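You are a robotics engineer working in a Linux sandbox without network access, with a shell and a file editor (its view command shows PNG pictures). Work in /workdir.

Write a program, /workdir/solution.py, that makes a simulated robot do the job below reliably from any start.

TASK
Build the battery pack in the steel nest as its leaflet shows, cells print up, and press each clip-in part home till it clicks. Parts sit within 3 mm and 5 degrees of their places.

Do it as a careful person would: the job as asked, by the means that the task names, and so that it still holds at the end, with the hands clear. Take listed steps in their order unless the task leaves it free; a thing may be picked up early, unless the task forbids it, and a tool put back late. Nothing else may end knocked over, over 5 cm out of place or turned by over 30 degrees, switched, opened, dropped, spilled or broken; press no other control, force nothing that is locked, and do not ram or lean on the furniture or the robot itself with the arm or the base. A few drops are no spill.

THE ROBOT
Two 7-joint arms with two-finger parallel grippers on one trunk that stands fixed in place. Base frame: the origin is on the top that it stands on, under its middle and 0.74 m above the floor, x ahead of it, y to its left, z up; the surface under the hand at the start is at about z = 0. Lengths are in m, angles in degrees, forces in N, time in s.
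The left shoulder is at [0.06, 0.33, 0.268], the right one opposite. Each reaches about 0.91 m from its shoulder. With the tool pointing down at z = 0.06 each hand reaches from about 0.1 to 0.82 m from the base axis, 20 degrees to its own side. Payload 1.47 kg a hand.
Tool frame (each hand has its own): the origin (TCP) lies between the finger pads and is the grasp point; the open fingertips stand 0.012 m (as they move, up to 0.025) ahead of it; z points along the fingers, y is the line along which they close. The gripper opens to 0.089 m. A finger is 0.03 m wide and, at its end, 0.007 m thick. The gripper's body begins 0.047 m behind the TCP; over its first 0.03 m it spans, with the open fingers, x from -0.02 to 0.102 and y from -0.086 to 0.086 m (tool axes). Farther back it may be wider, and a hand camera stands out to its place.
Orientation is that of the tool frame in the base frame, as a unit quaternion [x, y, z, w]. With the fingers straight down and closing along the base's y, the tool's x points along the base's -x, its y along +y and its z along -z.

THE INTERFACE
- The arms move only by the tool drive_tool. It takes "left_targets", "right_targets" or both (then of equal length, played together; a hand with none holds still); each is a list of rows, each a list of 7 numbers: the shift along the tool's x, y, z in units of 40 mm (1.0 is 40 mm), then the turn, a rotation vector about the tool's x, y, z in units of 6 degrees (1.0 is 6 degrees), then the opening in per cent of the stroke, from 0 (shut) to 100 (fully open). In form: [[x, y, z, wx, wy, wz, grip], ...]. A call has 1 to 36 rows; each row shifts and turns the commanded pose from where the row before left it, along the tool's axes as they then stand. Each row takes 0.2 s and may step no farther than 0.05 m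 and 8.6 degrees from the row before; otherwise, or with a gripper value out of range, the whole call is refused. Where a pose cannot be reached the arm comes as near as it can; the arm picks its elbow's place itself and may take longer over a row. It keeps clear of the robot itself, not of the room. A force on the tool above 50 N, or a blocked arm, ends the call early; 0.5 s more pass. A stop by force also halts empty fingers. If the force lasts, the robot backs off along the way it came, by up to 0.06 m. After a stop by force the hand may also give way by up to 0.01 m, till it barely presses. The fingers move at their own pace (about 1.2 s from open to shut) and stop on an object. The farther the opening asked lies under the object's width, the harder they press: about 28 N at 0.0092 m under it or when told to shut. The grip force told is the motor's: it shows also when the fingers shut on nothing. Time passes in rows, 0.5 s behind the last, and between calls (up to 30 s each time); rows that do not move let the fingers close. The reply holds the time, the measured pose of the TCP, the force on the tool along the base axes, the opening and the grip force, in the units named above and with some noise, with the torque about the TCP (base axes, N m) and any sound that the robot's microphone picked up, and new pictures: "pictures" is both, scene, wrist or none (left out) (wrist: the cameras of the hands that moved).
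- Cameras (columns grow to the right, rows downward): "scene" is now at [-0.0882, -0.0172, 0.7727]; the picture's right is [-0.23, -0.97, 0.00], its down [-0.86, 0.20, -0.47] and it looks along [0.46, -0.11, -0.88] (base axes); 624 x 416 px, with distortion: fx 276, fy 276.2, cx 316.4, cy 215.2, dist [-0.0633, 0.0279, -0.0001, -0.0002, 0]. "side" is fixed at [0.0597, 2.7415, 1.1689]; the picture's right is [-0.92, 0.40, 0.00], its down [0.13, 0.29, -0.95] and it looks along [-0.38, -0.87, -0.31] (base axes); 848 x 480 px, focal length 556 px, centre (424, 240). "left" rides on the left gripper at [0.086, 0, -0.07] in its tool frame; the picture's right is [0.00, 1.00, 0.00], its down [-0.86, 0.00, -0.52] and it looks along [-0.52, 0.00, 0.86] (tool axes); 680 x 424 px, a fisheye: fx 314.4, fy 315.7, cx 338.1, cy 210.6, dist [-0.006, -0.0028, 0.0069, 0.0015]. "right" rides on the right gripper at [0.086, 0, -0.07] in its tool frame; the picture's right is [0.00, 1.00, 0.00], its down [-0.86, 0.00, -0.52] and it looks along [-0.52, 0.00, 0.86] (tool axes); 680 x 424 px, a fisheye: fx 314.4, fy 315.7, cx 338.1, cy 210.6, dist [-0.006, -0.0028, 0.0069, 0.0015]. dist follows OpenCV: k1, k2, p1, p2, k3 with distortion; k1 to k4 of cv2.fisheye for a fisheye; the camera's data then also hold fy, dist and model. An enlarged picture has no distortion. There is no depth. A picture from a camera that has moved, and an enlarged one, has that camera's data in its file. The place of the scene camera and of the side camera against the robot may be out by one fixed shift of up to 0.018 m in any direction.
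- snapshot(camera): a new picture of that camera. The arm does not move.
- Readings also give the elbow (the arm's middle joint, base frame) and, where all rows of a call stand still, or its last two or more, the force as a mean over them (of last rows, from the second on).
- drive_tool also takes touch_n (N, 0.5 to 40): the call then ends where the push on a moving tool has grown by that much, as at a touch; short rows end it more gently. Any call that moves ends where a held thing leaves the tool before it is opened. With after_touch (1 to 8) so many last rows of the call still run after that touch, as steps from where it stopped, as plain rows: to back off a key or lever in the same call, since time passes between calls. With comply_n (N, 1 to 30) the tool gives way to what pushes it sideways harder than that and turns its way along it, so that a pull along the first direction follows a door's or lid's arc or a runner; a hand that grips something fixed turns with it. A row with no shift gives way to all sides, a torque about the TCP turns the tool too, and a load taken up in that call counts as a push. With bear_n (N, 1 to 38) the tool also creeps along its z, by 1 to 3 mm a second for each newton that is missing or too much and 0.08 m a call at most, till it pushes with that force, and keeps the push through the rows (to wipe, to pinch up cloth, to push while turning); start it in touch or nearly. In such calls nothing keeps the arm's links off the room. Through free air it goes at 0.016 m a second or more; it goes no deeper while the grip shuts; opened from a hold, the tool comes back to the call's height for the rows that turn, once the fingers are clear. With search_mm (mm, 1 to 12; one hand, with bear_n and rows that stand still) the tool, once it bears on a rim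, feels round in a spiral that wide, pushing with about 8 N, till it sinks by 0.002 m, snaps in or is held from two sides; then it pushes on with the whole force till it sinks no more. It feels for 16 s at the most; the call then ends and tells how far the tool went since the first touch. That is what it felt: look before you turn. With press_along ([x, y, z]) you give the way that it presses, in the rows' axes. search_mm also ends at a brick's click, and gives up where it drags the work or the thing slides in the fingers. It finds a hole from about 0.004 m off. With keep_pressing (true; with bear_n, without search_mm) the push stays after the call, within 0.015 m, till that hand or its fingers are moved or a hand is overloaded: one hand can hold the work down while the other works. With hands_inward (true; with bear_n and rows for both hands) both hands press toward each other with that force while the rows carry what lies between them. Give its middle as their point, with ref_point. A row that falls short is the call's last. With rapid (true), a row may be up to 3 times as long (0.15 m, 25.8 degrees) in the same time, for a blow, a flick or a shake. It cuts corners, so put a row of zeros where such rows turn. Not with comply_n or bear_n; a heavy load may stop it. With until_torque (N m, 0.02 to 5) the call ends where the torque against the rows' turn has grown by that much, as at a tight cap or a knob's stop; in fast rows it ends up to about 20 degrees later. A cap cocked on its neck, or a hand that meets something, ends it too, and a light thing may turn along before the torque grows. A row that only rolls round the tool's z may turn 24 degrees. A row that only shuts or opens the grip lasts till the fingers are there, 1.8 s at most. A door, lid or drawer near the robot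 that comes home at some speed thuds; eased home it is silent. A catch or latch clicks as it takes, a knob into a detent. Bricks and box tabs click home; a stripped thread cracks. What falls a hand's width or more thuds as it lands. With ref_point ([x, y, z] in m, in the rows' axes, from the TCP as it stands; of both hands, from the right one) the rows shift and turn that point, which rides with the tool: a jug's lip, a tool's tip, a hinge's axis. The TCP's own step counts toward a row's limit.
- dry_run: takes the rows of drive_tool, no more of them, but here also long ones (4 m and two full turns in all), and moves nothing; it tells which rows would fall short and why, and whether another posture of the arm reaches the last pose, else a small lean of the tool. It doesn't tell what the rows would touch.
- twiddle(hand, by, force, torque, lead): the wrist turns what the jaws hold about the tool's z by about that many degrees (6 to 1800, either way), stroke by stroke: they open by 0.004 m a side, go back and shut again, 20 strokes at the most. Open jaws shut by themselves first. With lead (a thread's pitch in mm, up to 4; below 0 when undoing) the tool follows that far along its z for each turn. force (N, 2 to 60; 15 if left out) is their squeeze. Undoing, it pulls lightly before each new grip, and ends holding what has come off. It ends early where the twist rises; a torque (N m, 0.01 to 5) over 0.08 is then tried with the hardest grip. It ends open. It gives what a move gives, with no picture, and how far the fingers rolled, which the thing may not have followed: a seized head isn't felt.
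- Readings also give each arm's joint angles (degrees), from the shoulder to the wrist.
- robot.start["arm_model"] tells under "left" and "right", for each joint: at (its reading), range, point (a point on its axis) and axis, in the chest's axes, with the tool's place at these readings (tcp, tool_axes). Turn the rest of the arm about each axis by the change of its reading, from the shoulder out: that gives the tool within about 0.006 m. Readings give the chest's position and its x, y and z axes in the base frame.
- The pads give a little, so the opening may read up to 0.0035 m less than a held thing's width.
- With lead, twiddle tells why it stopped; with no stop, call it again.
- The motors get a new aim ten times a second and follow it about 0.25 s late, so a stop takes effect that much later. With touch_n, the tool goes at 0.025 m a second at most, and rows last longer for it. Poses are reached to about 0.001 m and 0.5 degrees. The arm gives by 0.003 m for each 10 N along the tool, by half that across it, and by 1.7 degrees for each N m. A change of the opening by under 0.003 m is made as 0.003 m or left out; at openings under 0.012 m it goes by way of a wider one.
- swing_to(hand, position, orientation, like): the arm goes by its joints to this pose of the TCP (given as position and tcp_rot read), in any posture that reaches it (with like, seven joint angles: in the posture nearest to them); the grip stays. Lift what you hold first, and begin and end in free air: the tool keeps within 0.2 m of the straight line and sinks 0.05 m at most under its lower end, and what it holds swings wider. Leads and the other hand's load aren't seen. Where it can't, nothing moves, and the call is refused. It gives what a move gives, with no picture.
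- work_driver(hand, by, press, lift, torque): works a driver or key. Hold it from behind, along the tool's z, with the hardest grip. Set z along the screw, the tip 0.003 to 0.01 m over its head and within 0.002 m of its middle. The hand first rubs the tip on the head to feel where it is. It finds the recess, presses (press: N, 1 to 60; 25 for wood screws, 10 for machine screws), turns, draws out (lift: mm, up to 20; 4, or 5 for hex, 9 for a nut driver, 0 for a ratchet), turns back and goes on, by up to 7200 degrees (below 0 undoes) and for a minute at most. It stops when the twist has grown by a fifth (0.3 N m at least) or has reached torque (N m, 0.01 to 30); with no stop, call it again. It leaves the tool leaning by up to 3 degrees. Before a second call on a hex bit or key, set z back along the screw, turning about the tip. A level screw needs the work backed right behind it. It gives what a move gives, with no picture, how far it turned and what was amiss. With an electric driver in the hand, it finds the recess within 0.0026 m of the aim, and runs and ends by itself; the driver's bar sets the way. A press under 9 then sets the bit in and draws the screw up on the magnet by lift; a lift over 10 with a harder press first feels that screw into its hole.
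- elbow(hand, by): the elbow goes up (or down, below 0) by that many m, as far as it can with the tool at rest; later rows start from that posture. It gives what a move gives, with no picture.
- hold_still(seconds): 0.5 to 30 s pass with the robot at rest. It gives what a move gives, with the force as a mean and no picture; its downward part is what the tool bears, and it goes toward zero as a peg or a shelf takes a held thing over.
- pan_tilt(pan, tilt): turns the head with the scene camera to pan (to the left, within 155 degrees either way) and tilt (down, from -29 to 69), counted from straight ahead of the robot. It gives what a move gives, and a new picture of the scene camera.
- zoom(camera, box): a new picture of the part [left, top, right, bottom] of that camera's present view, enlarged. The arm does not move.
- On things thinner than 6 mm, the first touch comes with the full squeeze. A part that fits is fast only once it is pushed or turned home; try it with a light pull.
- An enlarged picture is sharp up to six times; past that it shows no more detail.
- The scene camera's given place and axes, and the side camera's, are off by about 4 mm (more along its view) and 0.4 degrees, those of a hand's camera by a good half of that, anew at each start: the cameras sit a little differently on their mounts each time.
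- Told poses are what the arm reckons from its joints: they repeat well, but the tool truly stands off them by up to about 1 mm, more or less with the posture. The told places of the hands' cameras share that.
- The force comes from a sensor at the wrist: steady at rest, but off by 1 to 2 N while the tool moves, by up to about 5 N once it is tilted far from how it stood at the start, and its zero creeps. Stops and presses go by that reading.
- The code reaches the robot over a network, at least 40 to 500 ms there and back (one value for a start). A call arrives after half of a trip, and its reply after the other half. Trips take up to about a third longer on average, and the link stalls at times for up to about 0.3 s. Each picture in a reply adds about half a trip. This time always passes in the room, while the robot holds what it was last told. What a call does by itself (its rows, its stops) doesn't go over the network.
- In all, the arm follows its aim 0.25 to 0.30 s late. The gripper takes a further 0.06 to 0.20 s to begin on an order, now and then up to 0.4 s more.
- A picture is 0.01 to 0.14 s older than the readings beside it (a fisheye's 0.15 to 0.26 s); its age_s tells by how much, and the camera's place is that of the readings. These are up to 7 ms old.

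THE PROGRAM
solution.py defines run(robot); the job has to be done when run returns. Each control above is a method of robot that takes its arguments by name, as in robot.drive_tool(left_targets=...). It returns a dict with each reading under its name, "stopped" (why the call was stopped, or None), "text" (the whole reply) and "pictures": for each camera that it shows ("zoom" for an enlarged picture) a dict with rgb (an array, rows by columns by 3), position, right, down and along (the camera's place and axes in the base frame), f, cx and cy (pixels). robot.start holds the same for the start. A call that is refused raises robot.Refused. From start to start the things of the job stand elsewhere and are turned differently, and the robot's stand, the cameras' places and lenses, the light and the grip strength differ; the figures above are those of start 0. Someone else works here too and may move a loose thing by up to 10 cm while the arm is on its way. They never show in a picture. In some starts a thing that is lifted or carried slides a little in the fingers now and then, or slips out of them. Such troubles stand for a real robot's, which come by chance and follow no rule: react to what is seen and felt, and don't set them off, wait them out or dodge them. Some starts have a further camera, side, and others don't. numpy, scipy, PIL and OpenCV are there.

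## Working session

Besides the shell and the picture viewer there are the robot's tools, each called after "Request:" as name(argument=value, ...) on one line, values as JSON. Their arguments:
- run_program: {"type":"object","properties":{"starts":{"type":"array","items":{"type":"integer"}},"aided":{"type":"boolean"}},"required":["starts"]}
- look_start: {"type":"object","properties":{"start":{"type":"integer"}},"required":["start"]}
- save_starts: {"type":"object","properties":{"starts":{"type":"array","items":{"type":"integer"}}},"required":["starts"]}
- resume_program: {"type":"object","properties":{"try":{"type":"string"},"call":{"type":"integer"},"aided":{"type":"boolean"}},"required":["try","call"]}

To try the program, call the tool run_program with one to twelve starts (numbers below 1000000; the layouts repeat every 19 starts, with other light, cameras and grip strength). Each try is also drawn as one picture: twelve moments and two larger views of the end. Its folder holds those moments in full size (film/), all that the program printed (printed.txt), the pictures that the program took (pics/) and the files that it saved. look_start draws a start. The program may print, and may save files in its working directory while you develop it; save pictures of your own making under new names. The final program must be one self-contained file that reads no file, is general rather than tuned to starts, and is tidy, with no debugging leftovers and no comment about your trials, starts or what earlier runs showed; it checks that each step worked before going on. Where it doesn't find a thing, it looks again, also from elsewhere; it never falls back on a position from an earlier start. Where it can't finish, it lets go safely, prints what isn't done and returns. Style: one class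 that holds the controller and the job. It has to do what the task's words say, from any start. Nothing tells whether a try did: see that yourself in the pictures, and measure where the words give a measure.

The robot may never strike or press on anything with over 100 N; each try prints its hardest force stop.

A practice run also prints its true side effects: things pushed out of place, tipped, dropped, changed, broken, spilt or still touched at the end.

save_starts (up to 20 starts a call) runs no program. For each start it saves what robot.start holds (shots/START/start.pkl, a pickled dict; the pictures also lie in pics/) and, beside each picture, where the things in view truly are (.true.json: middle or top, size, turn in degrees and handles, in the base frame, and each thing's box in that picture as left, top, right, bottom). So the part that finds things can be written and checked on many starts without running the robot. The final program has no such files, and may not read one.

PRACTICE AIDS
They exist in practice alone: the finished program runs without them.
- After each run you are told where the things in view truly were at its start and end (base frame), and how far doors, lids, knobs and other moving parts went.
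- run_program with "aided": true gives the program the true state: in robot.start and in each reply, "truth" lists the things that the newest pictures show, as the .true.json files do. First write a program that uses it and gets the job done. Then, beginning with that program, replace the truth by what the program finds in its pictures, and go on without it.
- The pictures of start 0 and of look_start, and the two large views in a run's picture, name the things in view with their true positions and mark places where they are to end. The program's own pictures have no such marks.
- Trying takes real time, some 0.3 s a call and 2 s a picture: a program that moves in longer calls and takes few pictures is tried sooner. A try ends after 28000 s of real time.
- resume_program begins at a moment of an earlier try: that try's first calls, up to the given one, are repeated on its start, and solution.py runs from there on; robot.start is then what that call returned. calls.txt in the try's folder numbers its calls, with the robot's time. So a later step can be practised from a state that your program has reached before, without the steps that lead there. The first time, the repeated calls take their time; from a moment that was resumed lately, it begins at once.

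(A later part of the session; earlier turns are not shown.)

```bash
cd /workdir/dev; cat src/10_shapes* src/15_grips*
```

```text
# ------------------------------------------------------------------------------------ shapes
# A shape is a list of six-sided solids. Each part is drawn as it sits in the pack: the origin is
# under its middle, x points to the pack's terminal end and z up.

FACES = np.array([[0, 2, 3, 1], [4, 5, 7, 6], [0, 1, 5, 4], [2, 6, 7, 3], [0, 4, 6, 2], [1, 3, 7, 5]])
EDGES = [(*sorted(set(FACES[i]) & set(FACES[j])), i, j)
         for i, j in itertools.combinations(range(6), 2) if set(FACES[i]) & set(FACES[j])]


def solid(colour, x, y, z, taper=0.0, bevel=0.0):
    """A box from its three ranges; one number stands for a range about zero.

    taper draws the top in: on all sides, or by (low x, high x, low y, high y).
    """
    x, y, z = (r if np.ndim(r) else (-r, r) for r in (x, y, z))
    corners = lattice(z, y, x)[:, ::-1].copy()
    x0, x1, y0, y1 = np.broadcast_to(taper, 4)
    corners[4:, :2] += [[x0, y0], [-x1, y0], [x0, -y1], [-x1, -y1]]
    return [Record(colour=colour, corners=corners, bevel=bevel)]


def placed(solids, where):
    return [Record(colour=s.colour, corners=carry(where, s.corners), bevel=s.bevel) for s in solids]


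def paired(solids, axis=1):
    """The solids together with their mirror images along the axis."""
    flip = 1 - 2 * np.eye(3)[axis]
    order = np.arange(8) ^ (1 << axis)
    return solids + [Record(colour=s.colour, corners=s.corners[order] * flip, bevel=s.bevel) for s in solids]


def post(colour, x, y, z, taper):
    """A box whose top, between the last two heights, is drawn in."""
    return solid(colour, x, y, z[:2]) + solid(colour, x, y, z[1:], taper)


def socket(colour, at, outer, inner, z, lead_in):
    """Four walls round a hole that widens between the last two heights."""
    sides = post(colour, outer[0], (inner[1], outer[1]), z, (0, 0, lead_in, 0))
    ends = post(colour, (inner[0], outer[0]), outer[1], z, (lead_in, 0, 0, 0))
    return placed(paired(sides) + paired(ends, 0), pose((*at, 0)))


DRAWINGS = {
    "nest": solid("steel", 88, 41.8, (3, 15), bevel=0.6)
    + paired(post("white", (73.7, 81.2), 18, (15, 17.5, 20.3), 1.45), 0)
    + paired(paired(post("white", (48.2, 68.2), (27.55, 35.1), (15, 17.5, 20.3), 1.45), 0)),
    "kit board": solid("beige", 280, (-85, 215), (-8, 0)),
    "holders": socket("grey", (250, 96.5), (10, 15), (7, 12), (0, 3.5, 5), 1)
    + socket("grey", (250, 25), (6, 12.7), (0.9, 7.6), (0, 5.5, 6.1), 0.35)
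    + solid("grey", (130, 135), (87, 112), (0, 8)) + solid("grey", (185, 190), (87, 112), (0, 8))
    + solid("grey", (145, 175), (163, 191), (0, 8)),
    "chassis": solid("black", 73, 26.95, (0, 7.75), bevel=0.6)
    + paired(post("black", (-66.9, -54.1), (18.64, 24.06), (7.75, 27.9, 29.9), 1.17)
             + post("black", (-1.95, 10.7), (18.64, 24.06), (7.75, 27.9, 29.9), 1.17)
             + post("black", (10.65, 14.1), (12.05, 24.06), (7.75, 27.9, 29.9), 1.0)
             + post("black", (66.8, 70.5), (21, 24.06), (7.75, 13.9, 15.8), 1.0))
    + post("black", (-69.1, -66.7), 24.06, (7.75, 27.9, 29.9), 1.0)
    + socket("black", (22.35, 0), (7.8, 16.8), (5.3, 14.35), (7.75, 9.8, 11.3), 0.94),
    "protection board": solid("green", 16.95, 20.4, (0, 1.35))
    + socket("white", (8, 0), (8.8, 13.8), (6.23, 11.24), (1.35, 4.5, 6), 1.03)
    + socket("black", (-9, 0), (4.44, 10.85), (1.08, 7.47), (1.35, 8, 10), 1.25),
    "cell": solid("blue", 38, 17.95, (0, 10), bevel=1.2) + solid("amber", (31.2, 37.2), 17, (10, 10.1))
    + paired(solid("steel", (38, 44.3), (3.9, 9.1), (4.9, 5.2))),
    "spacer pad": solid("pink", 37.95, 18, (0, 4), bevel=0.3),
    "tab bridge": solid("white", 4, 12.9, (0, 1.2), -1.1) + solid("white", 5.1, 14, (1.2, 23.1))
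    + paired(solid("copper", (-5.1, -0.5), (3.5, 9.5), (23.1, 23.2))),
    "terminal block": solid("black", 5.1, 10.1, (0, 1.3), -0.9) + post("black", 6, 11, (1.3, 31.6, 33.5), 1.26)
    + paired(solid("gold", 3.6, (0.5, 3.9), (33.5, 33.6)) + solid("gold", 3.6, (4.9, 8.3), (33.5, 33.6))),
    "fuse": solid("red", 2.45, 9.5, (6.6, 18.45), bevel=0.5) + paired(solid("steel", 0.3, (2, 7.2), (0, 6.6))),
    "cover": paired(solid("yellow", 73.1, (24.5, 26.95), (0, 27.3)) + solid("yellow", 73.1, (11.6, 26.95), (27.3, 29.8)))
    + paired(solid("yellow", (70.7, 73.1), 26.95, (0, 27.3)), 0)
    + solid("yellow", (-73.1, 49.5), 26.95, (27.3, 29.8)) + solid("yellow", (62.8, 73.1), 26.95, (27.3, 29.8))
    + solid("black", (-61, 28.8), 19.75, (29.8, 29.95)),
    "terminal cap": solid("orange", 9.05, 14.05, (7.2, 10.75))
    + placed(socket("orange", (0, 0), (9, 14), (6.23, 11.23), (0, 5.7, 7.2), 0.96), pose((0, 0, 7.2), 180 * Y)),
}


def planes_of(solids):
    """The outward planes of the solids' faces: solid, face, (normal, offset)."""
    quads = np.array([s.corners for s in solids])[:, FACES]
    normals = unit(np.cross(quads[:, :, 2] - quads[:, :, 0], quads[:, :, 3] - quads[:, :, 1]))
    return np.dstack([normals, -np.sum(normals * quads.mean(2), axis=2)])


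def heights_over(planes, points):
    """How far the points are outside the planes: face, solid, point."""
    return np.swapaxes(planes, 0, 1).astype(np.float32) @ np.c_[points, np.ones(len(points))].T.astype(np.float32)


def inside(planes, points):
    return (heights_over(planes, points).max(0) < 0).any(0)


def hidden(planes, points, eye):
    """Which of the points one of the solids hides from the eye."""
    start, end = heights_over(planes, points) + 0.02, heights_over(planes, eye[None]) + 0.02
    near = ~((start > 0) & (end > 0)).any(0).all(1)
    start, slope = start[:, near], end[:, near] - start[:, near]
    crossing = -start / np.where(np.abs(slope) < 1e-6, 1e-6, slope)
    enter = np.where(slope < 0, crossing, 0).max(0, initial=0)
    leave = np.where(slope >= 0, crossing, 1).min(0, initial=1)
    return (enter < leave - 1e-4).any(0)


def edge_samples(solids, planes, step):
    """Points along the edges that show, with the edge's direction and its two faces' normals."""
    rows = []
    for body, faces in zip(solids, planes):
        for a, b, i, j in EDGES:
            along = body.corners[b] - body.corners[a]
            count = max(1, round(norm(along) / step)) if norm(along) > 1.4 else 0
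            rows += [[*(body.corners[a] + along * (k + 0.5) / count), *unit(along), *faces[i, :3], *faces[j, :3], body.bevel]
                     for k in range(count)]
    rows = np.array(rows)
    points, along, first, second = (rows[:, k:k + 3] for k in (0, 3, 6, 9))
    buried, seam = True, False
    for own, other in ((first, second), (second, first)):
        inward = np.cross(along, own)
        inward *= -np.sign(np.sum(inward * other, axis=1))[:, None]
        covered = inside(planes, points + 0.2 * inward + 0.1 * own)
        goes_on = inside(planes, points - 0.2 * inward - 0.03 * own) & ~inside(planes, points - 0.2 * inward + 0.03 * own)
        buried, seam = buried & covered, seam | (goes_on & ~covered)
    rows = rows[~(buried | seam)]
    return Record(points=rows[:, :3], along=rows[:, 3:6], first=rows[:, 6:9], second=rows[:, 9:12], bevel=rows[:, 12:])


def face_samples(solids, planes, step):
    """Points spread over the faces that show, with their normals, colours and areas."""
    points, normals, colours, areas = [], [], [], []
    for body, faces in zip(solids, planes):
        for (a, b, c, d), plane in zip(body.corners[FACES], faces):
            sides = norm(b - a), norm(d - a)
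            if min(sides) < 1.2:
                continue
            shares = lattice(*[(np.arange(n) + 0.5) / n for n in (max(2, round(side / step)) for side in sides)])
            for u, v in shares:
                points.append((1 - v) * ((1 - u) * a + u * b) + v * ((1 - u) * d + u * c))
                normals.append(plane[:3])
                colours.append(body.colour)
                areas.append(sides[0] * sides[1] / len(shares))
    points, normals, colours, areas = map(np.array, (points, normals, colours, areas))
    show = ~inside(planes, points + 0.05 * normals)
    return Record(points=points[show], normals=normals[show], colours=colours[show], areas=areas[show])


def shape_of(solids):
    corners = np.concatenate([s.corners for s in solids])
    low, high = corners.min(0), corners.max(0)
    size, planes = norm(high - low), planes_of(solids)
    return Record(solids=solids, planes=planes, corners=corners, low=low, high=high, middle=(low + high) / 2, size=size,
                  edges=edge_samples(solids, planes, size / 40), faces=face_samples(solids, planes, size / 18))


def apart(shape, a, b):
    """How far any corner of the shape moves from pose a to pose b."""
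    return norm(carry(a, shape.corners) - carry(b, shape.corners), axis=1).max()


def twins(shape, where, axes):
    """The pose, and what a half turn about each of the axes through the shape's middle makes of it."""
    return [where] + [where @ pose(shape.middle) @ pose(turn=180 * axis) @ pose(-shape.middle) for axis in axes]


def levelled(shape, where):
    """The pose turned about the shape's middle till it lies flat, with its lowest point as high as before."""
    up = np.argmax(np.abs(where[2, :3]))
    middle = pose(carry(where, shape.middle[None])[0])
    flat = middle @ pose(turn=Rotation.align_vectors([Z], [where[:3, up] * np.sign(where[2, up])])[0].as_matrix()) @ inv(middle) @ where
    return shifted(flat, (carry(where, shape.corners)[:, 2].min() - carry(flat, shape.corners)[:, 2].min()) * Z)


def resting_turns(shape, tilts):
    """The ways in which a shape can lie: on any face that it can stand on, the broad ones also tilted."""
    turns, extent = [], shape.high - shape.low
    for up in np.vstack([np.eye(3), -np.eye(3)]):
        footing = extent[up == 0].min() / (extent @ np.abs(up))
        if footing > 0.1:
            flat = pose(turn=Rotation.align_vectors([Z], [up])[0].as_matrix())
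            leans = [pose(turn=tilt * np.array([np.cos(a), np.sin(a), 0])) for tilt in tilts if footing > 0.9
                     for a in np.linspace(0, 2 * np.pi, tilt // 2, endpoint=False)]
            turns += [pose(turn=yaw * Z) @ lean @ flat for lean in [np.eye(4)] + leans for yaw in range(0, 360, 9)]
    return np.array(turns) @ pose(-shape.middle)


SHAPES = {kind: shape_of(solids) for kind, solids in DRAWINGS.items()}
SHAPES["kit"] = shape_of(DRAWINGS["kit board"] + DRAWINGS["nest"])
RESTING = {kind: resting_turns(shape, (12, 24)) for kind, shape in SHAPES.items()}
RESTING["kit"] = np.array([pose(turn=yaw * Z) for yaw in range(0, 360, 2)]) @ pose(-SHAPES["kit"].middle)

# The colour that tells which way round a part lies, where its outline hardly does.
MARKS = {"tab bridge": "copper", "terminal block": "gold", "cell": "amber"}

# The parts that squash in a grip.
SOFT = {"spacer pad"}

# The axes about which a half turn leaves a part as it was.
SYMMETRIES = {"spacer pad": (X, Y, Z), "terminal block": (Z,), "fuse": (Z,), "terminal cap": (Z,)}

# The leaflet's steps: the part, its place on the chassis, and whether it clips in.
STEPS = [("chassis", (0, 0, 0), False), ("protection board", (48, 0, 11.2), True), ("cell", (-28, 0, 7.8), False),
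         ("spacer pad", (-28, 0, 17.8), False), ("cell", (-28, 0, 21.8), False), ("tab bridge", (22.35, 0, 7.8), True),
         ("terminal block", (56, 0, 12.6), True), ("fuse", (39, 0, 14.6), True), ("cover", (0, 0, 7.8), True),
         ("terminal cap", (56, 0, 39), True)]
CHASSIS_IN_NEST = pose((0, 0, 15))
BLOCK_IN_HOLDER = pose((250, 96.5, 0))
FUSE_IN_HOLDER = pose((250, 25, 0))
FUSE_HOLDER = shape_of(placed(DRAWINGS["holders"][8:16], inv(FUSE_IN_HOLDER)))

# The hand, in its tool frame.

PAD_HALF_WIDTH = 14.7
PAD_LENGTH = 38.8
FULL_OPENING = 88.9
HAND_BODY = (solid("white", 27, 52, (-100, -47)) + solid("white", 38, 50, (-170, -100))
             + solid("black", (-62, -35), 18, (-127, -82)) + solid("black", (68, 108), 24, (-106, -65))
             + solid("white", 48, 48, (-290, -170)))


def finger_reach(opening):
    """How far the fingertips stand ahead of the tool's origin."""
    return 24.05 - 55 * (1 - np.sqrt(1 - ((opening / 2 - 9) / 55) ** 2))


def fingertips(opening):
    """The pad, the plate and the rib of each finger."""
    side, tip = opening / 2, finger_reach(opening)
    return paired(solid("black", PAD_HALF_WIDTH, (side - 0.1, side + 2.1), (tip - PAD_LENGTH, tip), bevel=0.4)
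                  + solid("black", 15.5, (side + 2.1, side + 7.1), (tip - PAD_LENGTH, tip - 0.9))
                  + solid("black", 7.6, (side + 7.1, side + 14), (tip - PAD_LENGTH, tip - 10.3)))


def finger_solids(opening):
    side, root = opening / 2, finger_reach(opening) - PAD_LENGTH
    return fingertips(opening) + paired(solid("black", 14, (side + 1, side + 46), (-60, root), (0, 0, 0, 26)))


def wire_points(solids, step):
    """Points along all edges of the solids."""
    return np.concatenate([np.linspace(s.corners[a], s.corners[b], int(norm(s.corners[b] - s.corners[a]) / step) + 2)
                           for s in solids for a, b, _, _ in EDGES])


HAND_BODY_POINTS = np.concatenate([wire_points(HAND_BODY, 25), face_samples(HAND_BODY, planes_of(HAND_BODY), 25).points])


def hand_points(opening):
    return np.vstack([HAND_BODY_POINTS, wire_points(finger_solids(opening), 10)])


OPEN_FINGERS = shape_of(fingertips(FULL_OPENING))
ARM_COLUMN = solid("white", 55, 55, (0, 14)) + solid("white", 42, 42, (0, 340))
HEAD_POLE = solid("black", (-110, 35), 40, (0, 800))

# The room that a hand leaves to the robot itself, as upright posts: x, y, radius and height.
HEAD_POSTS = [(-100, 0, 50, 800)]
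OWN_POSTS = [(0, 0, 57, 280), (15, 0, 57, 95)]
OTHER_ARM_POSTS = [(0, 0, 115, 650)]
POSTURE_SEEDS = np.array([[0, 0, 0, 120, 0, 60, 0], [-60, 0, 60, 140, 60, 60, 0], [60, 0, -60, 140, -60, 60, 0],
                          [0, 10, 30, 150, 140, 0, 0], [0, 10, -30, 150, -140, 0, 0]], float)

# Room that is left for whatever else stands on the table: round the kit board (in the nest's
# frame), and everywhere as long as the kit board has not been found.
OUTSKIRTS = (solid("", (370, 900), 700, (0, 140)) + solid("", (-900, -400), 700, (0, 140)) + solid("", (-400, -305), 700, (0, 30))
             + [s for k in range(8) for s in solid("", 900, (250 + 20 * k, 700), (0, 35 * (k + 1)))])
UNEXPLORED = solid("", 1200, 1200, (0, 250))


# ------------------------------------------------------------------------------------- grips

SIDE_ROOM = 3.5
LEAST_ROOM = 0.4
SQUEEZE = 5.0
RECOIL = 1.0
PROBES = 1.2 * np.array([0 * X, X, -X, Y, -Y])
EXTRA_MOVE = 2.5
HARDEST_PUSH = 47.0
GIVE = np.array([0.15, 0.15, 0.3])

# How far above its seat a clip-in part may stand in its socket before it is pressed.
SLACK = {"protection board": 3.5, "tab bridge": 2.5, "terminal block": 3.5, "fuse": 6.3, "cover": 5, "terminal cap": 5}

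# The fuse stands by itself only once its blades have been pushed some way in.
SETTING_FORCE = {"fuse": 11}


@functools.cache
def sweep_points(width, opening):
    """Points on the fingers' ends as they move between the width and the opening."""
    tip = finger_reach(np.clip(18, width, opening))
    inner, outer = width / 2 + 0.4, opening / 2 + 7.1
    across = spaced(inner, outer, 3.6)
    points = np.vstack([lattice(spaced(-15.5, 15.5, 3.5), across, [tip]), lattice([-15.5, 15.5], across, tip - spaced(3.5, 39, 3.6)),
                        lattice([-7.6, 0, 7.6], [outer + 3.5, outer + 7], tip - spaced(10.3, 39, 7))])
    return np.vstack([points, points * [1, -1, 1]])


def grips_across(shape, handle, axis):
    """The ways to pinch a handle, given by its corners, along one of the shape's axes."""
    width = np.ptp(handle[:, axis])
    ends = [handle[np.abs(handle[:, axis] - end) < 0.3] for end in (handle[:, axis].min(), handle[:, axis].max())]
    low, high = np.max([end.min(0) for end in ends], axis=0), np.min([end.max(0) for end in ends], axis=0)
    area = np.delete(high - low, axis).prod()
    if width > 65 or area < 8:
        return
    face = (low + high) / 2 + lattice(*[(np.arange(n) + 0.5) / n - 0.5 for n in np.int32(np.clip(2 * (high - low), 1, 30))]) * (high - low)
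    for pitch in range(0, 360, 5):
        turn = pose(turn=np.roll(np.eye(3), axis - 1, axis=0)) @ pose(turn=pitch * Y)
        flat, rim, whole = (carry(inv(turn), points - shape.middle) for points in (face, lattice(*zip(low, high)), shape.corners))
        ways = lattice(spaced(-24, 24, 2), rim[:, 2].min() + np.r_[1.5:5:0.5, 5:10, 10:26:2])
        bite = np.minimum(PAD_HALF_WIDTH - np.abs(flat[:, 0] - ways[:, :1]), ways[:, 1:] - flat[:, 2])
        contact = np.clip(bite / 2.5, 0, 1) * area / len(face)
        held = contact.sum(1) + 1e-9
        lever = norm((contact @ face / held[:, None] - shape.middle)[:, :2], axis=1)
        cost = np.log(120 / np.minimum(held, 120)) + lever / 10 + (ways[:, 0] / 30) ** 2 + 0.2 * (pitch % 90 > 0)
        for k in np.flatnonzero((held > 2.5) & (ways[:, 1] - whole[:, 2].min() < 55)):
            yield pose(shape.middle) @ turn @ pose((ways[k, 0], 0, ways[k, 1] - finger_reach(width))), width, cost[k], 360 * axis + pitch


def grip_table(rows, rough):
    tools, widths, costs, families = (np.array([row[k] for row in rows]) for k in range(4))
    return Record(tools=tools.reshape(-1, 4, 4), widths=widths, costs=costs, families=families, rough=rough)


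@functools.lru_cache(maxsize=1)
def grips_on(kind):
    """The ways to take a part between the pads: the tool's poses in its frame, the widths and how poor each hold is.

    Grips of one family differ only in where they take the part, not in the tool's direction. The
    protection board can also be taken by its white socket, with the fingertips just above its chips.
    """
    shape = SHAPES[kind]
    rows = [row for axis in range(3) for row in grips_across(shape, shape.corners, axis)]
    if kind == "protection board":
        handle = np.concatenate([body.corners for body in shape.solids if body.colour == "white"])
        rows += [(tool, width, cost, family + 1080) for tool, width, cost, family in grips_across(shape, handle, 1)
                 if carry(tool, sweep_points(width, width))[:, 2].min() > handle[:, 2].min() + 1.6]
    return grip_table(rows, rough=False)


def pinches_on(shape, where):
    """Rough grips on a part however it lies: the fingers close level, from any side, on what is between them."""
    rows, points = [], np.vstack([shape.edges.points, shape.faces.points])
    level = where[:2, np.argmin(np.abs(where[2, :3]))]
    facing = pose(carry(where, shape.middle[None])[0], np.degrees(np.arctan2(level[1], level[0])) * Z)
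    for family, (yaw, pitch) in enumerate(lattice(range(0, 180, 15), range(-40, 41, 20))):
        turn = inv(where) @ facing @ pose(turn=yaw * Z) @ POINTING_DOWN @ pose(turn=pitch * Y)
        local = carry(inv(turn), points)
        width, skew = np.ceil(np.ptp(local[:, 1])), np.degrees(np.arccos(min(1, np.abs(turn[:3, 1]).max())))
        for x, depth in lattice(spaced(-21, 21, 3), local[:, 2].min() + np.r_[2:6:0.5, 6:16, 16:26:2]) if width <= 65 else ():
            held = local[(np.abs(local[:, 0] - x) < PAD_HALF_WIDTH - 1) & (local[:, 2] < depth - 1)]
            if len(held) > 5 and np.ptp(held[:, 1]) > 0.7 * width:
                area = np.ptp(held[:, 0]) * np.ptp(held[:, 2]) + 1
                cost = np.log(120 / min(area, 120)) + abs(held[:, 0].mean()) / 10 + (x / 30) ** 2 + (skew / 25) ** 2
                rows.append((turn @ pose((x, (local[:, 1].min() + local[:, 1].max()) / 2, depth - finger_reach(width))), width, cost, family))
    return grip_table(rows, rough=True)


def batches(widths):
    """Each of the finite widths with the indices of the grips that have it, a few hundred at a time."""
    for width in set(widths[np.isfinite(widths)]):
        use = np.flatnonzero(widths == width)
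        for first in range(0, len(use), 500):
            yield width, use[first:first + 500]


def turns_to_go(where):
    """How many quarter turns a part that lies like this is from upright."""
    return np.round(angle_between(where[..., :3, 2], Z) / 90)
```

```bash
cd /workdir/dev; cat src/80_handle* src/90_job*
```

```text
    # ------------------------------------------------------------------------- handling parts

    def feel(self, hand, goal, force=3.0, step=1.5):
        """Moves gently toward the goal till something is in the way. Gives how far short of the goal that is."""
        way = unit((goal - self.aim[hand])[:3, 3])
        self.drive(hand, [goal], step, touch_n=force)
        return max(0, (goal - self.tool(hand))[:3, 3] @ way - RECOIL) if self.reading["stopped"] else 0

    def close_up(self, hand, shape, where):
        return self.photo(hand, carry(where, shape.middle[None])[0], shape.size / 2 + 12)

    def holding(self):
        """Whether something keeps the working hand's fingers from closing as far as they were told to."""
        hand = self.working
        return self.reading[hand + "_grasp_force"] > 2 and self.gap(hand) > self.opening[hand] + 0.5

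    def pick(self, part, plan):
        """Takes the part as planned and lifts it. False if it isn't in the hand then."""
        hand, shape, grasp = plan.hand, SHAPES[part.kind], plan.grasp
        up = unit(Z - grasp[2, 1] * grasp[:3, 1])
        lift = up * max(30, np.ptp(carry(part.pose, shape.corners)[:, 2]) + 14)
        if not self.take_over(hand):
            return False
        self.set_opening(hand, plan.width + 2 * SIDE_ROOM)
        if not self.travel(hand, shifted(grasp, lift), plan.joints, [grasp]):
            return False
        upright = np.abs(part.pose[2, :3])
        match = self.fit(shape, part.pose, [self.close_up(hand, shape, part.pose)], self.scenery(without=part), 4,
                         np.r_[3 - 2 * upright, 0.3 + 3 * upright], FIXED)
        if match.edges < 0.55 or apart(shape, match.pose, part.pose) > 6:
            return False
        grasp = match.pose @ inv(part.pose) @ grasp
        tips = carry(plan.grasp, wire_points(fingertips(self.opening[hand]), 4))
        room = np.min(tips[:, 2] - self.relief(0, without=part)(tips)) / up[2]
        self.drive(hand, [shifted(grasp, lift * 0.6)])
        clear = self.feel(hand, shifted(grasp, 4 * up)) < 1
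        beyond = room + 2 if room < 3 else 0
        short = self.feel(hand, shifted(grasp, -beyond * up), 2.5, 0.6) if clear else np.inf
        if short > beyond + 2.5:
            self.drive(hand, [shifted(grasp, lift)])
            return False
        if self.reading["stopped"]:
            grasp = shifted(grasp, (short - beyond + (room if beyond else LEAST_ROOM)) * up)
        self.drive(hand, [grasp])
        self.set_opening(hand, max(0, plan.width - SQUEEZE - 2 * (part.kind in SOFT)))
        while plan.rough and self.opening[hand] > 0 and self.reading[hand + "_grasp_force"] < (3 if part.kind in SOFT else 9):
            self.set_opening(hand, max(0, self.opening[hand] - 4))
        if not self.holding() or self.gap(hand) > plan.width + 3:
            self.set_opening(hand, plan.width + 2 * SIDE_ROOM)
            self.drive(hand, [shifted(grasp, lift)], 10)
            return False
        self.load = Record(hand=hand, part=part, pose=inv(plan.grip), width=plan.width, plan=plan)
        self.drive(hand, [shifted(grasp, lift)], 8)
        return True

    def measure_load(self):
        """Finds how the part lies in the hand, also if it has slid or turned there. False if that doesn't show."""
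        load, shape = self.load, SHAPES[self.load.part.kind]
        if load.plan.rough:
            return self.holding()
        view = self.close_up(load.hand, shape, self.tool(load.hand) @ load.pose)
        closing = np.abs(load.pose[1, :3])
        if load.part.kind in SOFT:
            squashed = np.diag([*(1 - np.round(closing) * (1 - self.gap(load.hand) / load.width)), 1])
            shape = shape_of(placed(shape.solids, pose(shape.middle) @ squashed @ pose(-shape.middle)))

        def best_of(slides, play):
            pivot, slack = pose((0, 0, finger_reach(load.width) - 5)), np.r_[play - (play - 0.4) * closing, 0.7 + 4 * play * closing]
            starts = [view.tool @ pivot @ pose((x, 0, z), pitch * Y) @ inv(pivot) @ load.pose for x, z, pitch in slides]
            return max((self.fit(shape, start, [view], [], 3, slack, FIXED) for start in starts),
                       key=lambda match: match.evidence + 0.3 * match.colour - 0.003 * match.strain)
        match = best_of([(0, 0, 0)], 1.0)
        if match.edges < 0.85 or match.strain > 3:
            match = best_of([(0, 0, 0), (-2.5, 0, 0), (2.5, 0, 0), (0, 0, -7), (0, 0, 7)], 1.5)
        if match.edges < 0.72:
            match = best_of(lattice((-6, 0, 6), (-6, 0, 6), (-30, -15, 0, 15, 30)), 3.0)
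        if match.edges > 0.55:
            load.pose = inv(view.tool) @ match.pose
        return match.edges > 0.55 and self.holding()

    def load_solids(self):
        return placed(DRAWINGS[self.load.part.kind], self.load.pose) if self.load else []

    def over(self, hand, target):
        """The tool's pose straight above the target at which the fingers and their load clear all round there."""
        points = carry(target, wire_points(fingertips(self.opening[hand]) + self.load_solids(), 8))
        return shifted(target, max(10, 10 + np.max(self.relief(45)(points) - points[:, 2])) * Z)

    def sight(self, target, joints, goal):
        """Takes the load to where the camera sees the goal's landmark well on the way to the target. Gives the landmark's pose."""
        hand, shape = self.load.hand, goal.landmark
        above, lens = self.over(hand, target), self.robot.start["pictures"][hand]
        screens = finger_solids(self.gap(hand)) + HAND_BODY[:1] + self.load_solids()

        def worth(tool):
            view = Record(rgb=lens["rgb"], f=lens["f"], centre=np.array([lens["cx"], lens["cy"]]),
                          camera=tool @ self.mount[hand], tool=tool, screens=screens)
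            facing = outline_seen(shape.edges, carry(inv(goal.origin), view.camera[None, :3, 3])[0])[1]
            shown = self.in_sight(shape, goal.origin, view, self.screens(view, []), shape.edges.points)
            return np.sqrt(np.mean(shown & facing)) - norm((tool - above)[:3, 3]) / 400
        sideways = unit(target[:3, 1] * [1, 1, 0])
        for tool in sorted((shifted(above, by * sideways + abs(by) / 3 * Z) for by in (0, -55, 55)), key=worth, reverse=True):
            if self.holding() and self.travel(hand, tool, joints, [above, target]):
                view = self.close_up(hand, shape, goal.origin)
                view.screens = screens
                match = self.fit(shape, goal.origin, [view], [], 5, (4, 4, 1.5, 0.15, 0.15, 1.5), FIXED)
                if match.edges > 0.5:
                    return match.pose
        return None

    def insert(self, target, slack, force):
        """Lowers the load to the target, feeling round for the way in if it lands on a rim. False if it finds none."""
        hand = self.load.hand
        self.drive(hand, [self.over(hand, target)], 15)
        for offset in PROBES:
            aimed = shifted(target, self.nest[:3, :3] @ offset)
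            self.drive(hand, [shifted(aimed, (self.aim[hand] - aimed)[2, 3] * Z)])
            clicks = self.clicks
            short = self.feel(hand, shifted(aimed, -1.5 * Z), force, 1.2) - 1.5
            if self.clicks > clicks or short < slack and self.holding():
                return True
            if not self.holding():
                return False
            self.drive(hand, [shifted(aimed, (short + 2.5) * Z)])
        self.drive(hand, [self.over(hand, target)], 8)
        return False

    def ways_to(self, goals):
        """The goals' poses that the load can be brought to as it lies in the hand now, the best first."""
        hand, part, ways = self.load.hand, self.load.part, []
        for goal in goals:
            tools, widths = goal.poses @ inv(self.load.pose), np.full(len(goal.poses), self.load.width)
            joints, cost = self.awkwardness(part, hand, tools, widths)
            cost += self.tightness(part, shifted(tools, (goal.short + (1.5 if goal.landmark else 3)) * Z), widths, margin=0)
            cost += goal.costs + np.abs(joints - self.joints(hand)).max(1) / 250
            ways += [Record(goal=goal, pose=goal.poses[k], tool=tools[k], joints=joints[k], cost=cost[k])
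                     for k in np.flatnonzero(np.isfinite(cost))]
        return sorted(ways, key=lambda way: way.cost)

    def bring(self, goals):
        """Takes the load to the best of the goals and lets go of it there. False if it is still in the hand, or lost."""
        hand, part, unreached = self.load.hand, self.load.part, 0
        for _ in range(3):
            ways = self.ways_to(goals)[unreached:] if self.holding() else []
            if not ways:
                break
            way, slack, shift = ways[0], 8 + ways[0].goal.short, np.eye(4)
            if way.goal.landmark:
                origin = self.sight(way.tool, way.joints, way.goal)
                if origin is None:
                    unreached += 1
                    continue
                slack, shift = SLACK.get(part.kind, 1.5), origin @ inv(way.goal.origin)
            elif not self.travel(hand, self.over(hand, way.tool), way.joints, [way.tool]):
                unreached += 1
                continue
            before = self.load.pose
            if not self.measure_load():
                break
            if apart(SHAPES[part.kind], before, self.load.pose) < 2 and self.insert(shift @ way.pose @ inv(self.load.pose), slack, SETTING_FORCE.get(part.kind, 4) if way.goal.landmark else 4):
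                self.let_go()
                return True
        return False

    def let_go(self):
        """Opens the fingers and draws them up and away."""
        hand, part, width = self.load.hand, self.load.part, self.load.width
        part.pose = self.tool(hand) @ self.load.pose
        self.load = None
        self.set_opening(hand, width + 2 * SIDE_ROOM)
        here = self.aim[hand]
        self.drive(hand, [shifted(here, (self.over(hand, here) - here)[2, 3] * unit(Z - here[2, 1] * here[:3, 1]))], 8)

    def put_away(self):
        """Frees the hand: sets the load down on the kit board, or else where it was taken from, or notes that it is lost."""
        hand, part, plan = self.load.hand, self.load.part, self.load.plan
        goals = [Record(**{**vars(goal), "costs": goal.costs + 3 * turns}) for turns in range(3) for goal in self.stages(part, hand, turns)]
        if self.bring(goals):
            return
        if self.holding():
            self.travel(hand, shifted(self.over(hand, plan.grasp), 15 * Z), plan.joints)
        if self.holding():
            self.feel(hand, shifted(self.aim[hand], -self.aim[hand][2, 3] * Z))
            self.let_go()
        else:
            part.last_seen = carry(self.tool(hand) @ self.load.pose, SHAPES[part.kind].middle[None])[0] * [1, 1, 0] + 13 * Z
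            part.pose, self.load = None, None
            self.drive(hand, [self.over(hand, self.aim[hand])], 8)

    def move(self, part, plan):
        """Carries the plan out. The hand is empty afterwards, whether that worked or not."""
        if not (self.pick(part, plan) and self.measure_load() and self.bring([plan.goal])):
            part.failed.append(plan.grasp)
        if self.load:
            self.put_away()

    def press(self, part):
        """Sets the shut fingertips on top of the part and presses it home."""
        shape = SHAPES[part.kind]
        summit = shape.corners[shape.corners[:, 2] > shape.high[2] - 0.5]
        spot = self.pack() @ part.seat @ pose((*(summit.min(0) + summit.max(0))[:2] / 2, shape.high[2]))
        tools = np.array([spot @ pose(turn=yaw * Z) @ POINTING_DOWN @ pose((x, 0, -finger_reach(0)))
                          for yaw in range(0, 360, 90) for x in (-9, -6, 0, 6, 9)])
        points = carry(tools, wire_points(fingertips(0), 3))
        tight = sum(weight * ((points[..., 2] - self.relief(margin, without=part)(points)).min(1) < 1)
                    for margin, weight in ((1.5, 100), (3.5, 3)))
        for hand in self.hands():
            joints, cost = self.awkwardness(part, hand, tools, np.zeros(len(tools)))
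            cost += tight + norm((tools - spot)[:, :2, 3], axis=1) / 4 + np.abs(joints - self.joints(hand)).max(1) / 250
            for k in np.argsort(cost)[:min(3, np.sum(cost < 100))]:
                if not self.take_over(hand):
                    break
                self.set_opening(hand, 0)
                if self.travel(hand, self.over(hand, tools[k]), joints[k], [shifted(tools[k], -15 * Z)]):
                    self.push(hand, tools[k], SLACK[part.kind] + 4)
                    return

    def push(self, hand, target, slack):
        """Pushes down onto the target, harder and harder, till something clicks.

        The arm gives under the load, sideways too, so it is steered to keep the push straight.
        """
        above, unloaded, clicks = self.aim[hand], self.force(hand), self.clicks
        if self.feel(hand, shifted(target, -2 * Z)) < slack + 2:
            contact = self.aim[hand]
            for _ in range(16):
                force = self.force(hand) - unloaded
                if self.clicks > clicks or force[2] > HARDEST_PUSH - 1:
                    break
                step = GIVE * force + 0.7 * (contact - self.tool(hand))[:3, 3]
                step[2] = -GIVE[2] * min(7, HARDEST_PUSH - force[2])
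                goal = shifted(self.aim[hand], step)
                self.call("drive_tool", **{hand + "_targets": self.rows(hand, [goal] * 3, 1, 8)})
                self.aim[hand] = self.tool(hand) if self.reading["stopped"] else goal
                if self.reading["stopped"]:
                    break
            self.drive(hand, [shifted(contact, ((self.tool(hand) - contact)[2, 3] + 1) * Z)], 4)
        self.drive(hand, [above], 8)

    # -------------------------------------------------------------------------------- the job

    def off_seat(self, part):
        """How far each of the part's corners is from its place."""
        shape, seat = SHAPES[part.kind], self.pack() @ part.seat
        offs = [carry(twin, shape.corners) - carry(seat, shape.corners) for twin in twins(shape, part.pose, SYMMETRIES.get(part.kind, ()))]
        return min(offs, key=norm)

    def in_seat(self, part, allowance=0):
        """Whether the part lies in its seat; a clip-in part may still have to be pressed."""
        if part.pose is None:
            return False
        off = self.off_seat(part)
        return norm(off[:, :2], axis=1).max() < 2.8 + allowance and off[:, 2].max() < 1.3 * SLACK.get(part.kind, 2.2) + allowance

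    def inspect(self, part):
        """Measures the part in the pack against the nest, from two sides. It has no pose afterwards if it isn't there."""
        shape, seat, views = SHAPES[part.kind], self.pack() @ part.seat, []
        middle = carry(seat, shape.middle[None])[0]
        for _ in range(2):
            views += filter(None, [self.look_at(middle, max(70, shape.size / 2 + 25), 230, 35, views)])
        part.pose, part.last_seen = None, middle
        if views:
            pack = [body for other in self.parts if other.home or other is part
                    for body in placed(DRAWINGS[other.kind], self.pack() @ other.seat)]
            views = self.fit(SHAPES["nest"], self.nest, views, pack, 4, FIXED, MOUNT_PLAY).views
            matches = [self.fit(shape, shifted(seat, rise * Z), views, self.scenery(), 2.5, (1.5, 1.5, 2, 3, 3, 3), FIXED)
                       for rise in (0, 2, 4, 7)]
            match = max(matches, key=lambda match: match.evidence)
            if match.edges > 0.55 and match.colour > 0.45:
                part.pose = match.pose

    def secure(self, part, clicks):
        """Presses the part if it stands in its socket and hasn't clicked since the given count. True if it is home then."""
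        if part.clips and self.clicks == clicks and self.in_seat(part):
            self.press(part)
            self.inspect(part)
        if part.clips:
            part.home = self.clicks > clicks or self.in_seat(part) and self.off_seat(part)[:, 2].mean() < 0.6
        else:
            part.home = self.in_seat(part)
        if part.home:
            part.pose = self.pack() @ part.seat
        return part.home

    def install(self, part):
        """Brings the part into its seat, by way of other places if need be, and makes sure that it is home."""
        for _ in range(12):
            if not self.locate(part) or self.secure(part, self.clicks):
                break
            if part.pose is not None:
                plan, clicks = self.best_plan(part), self.clicks
                if plan is None:
                    break
                self.move(part, plan)
                if self.in_seat(part, allowance=2):
                    self.inspect(part)
                    if self.secure(part, clicks):
                        break
        return part.home

    def build(self):
        if not self.find_kit():
            return
        for part in self.parts:
            if part.kind == "tab bridge":
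                part.mistaken.append((self.nest @ BLOCK_IN_HOLDER)[:3, 3])
        for part in self.survey(self.parts):
            self.locate(part)
        for part in self.parts:
            if not self.install(part):
                return

    def run(self):
        """Does the job and leaves the hands empty and clear, however far it got."""
        try:
            self.build()
        except self.robot.Refused as refusal:
            print("The robot refused a move:", refusal)
        if self.load:
            self.put_away()
        if self.working:
            self.park(self.working)
        left = [part.kind for part in self.parts if not part.home]
        print("Not done: " + ", ".join(left) if left else "The pack is built.")


def run(robot):
    PackBuilder(robot).run()
```

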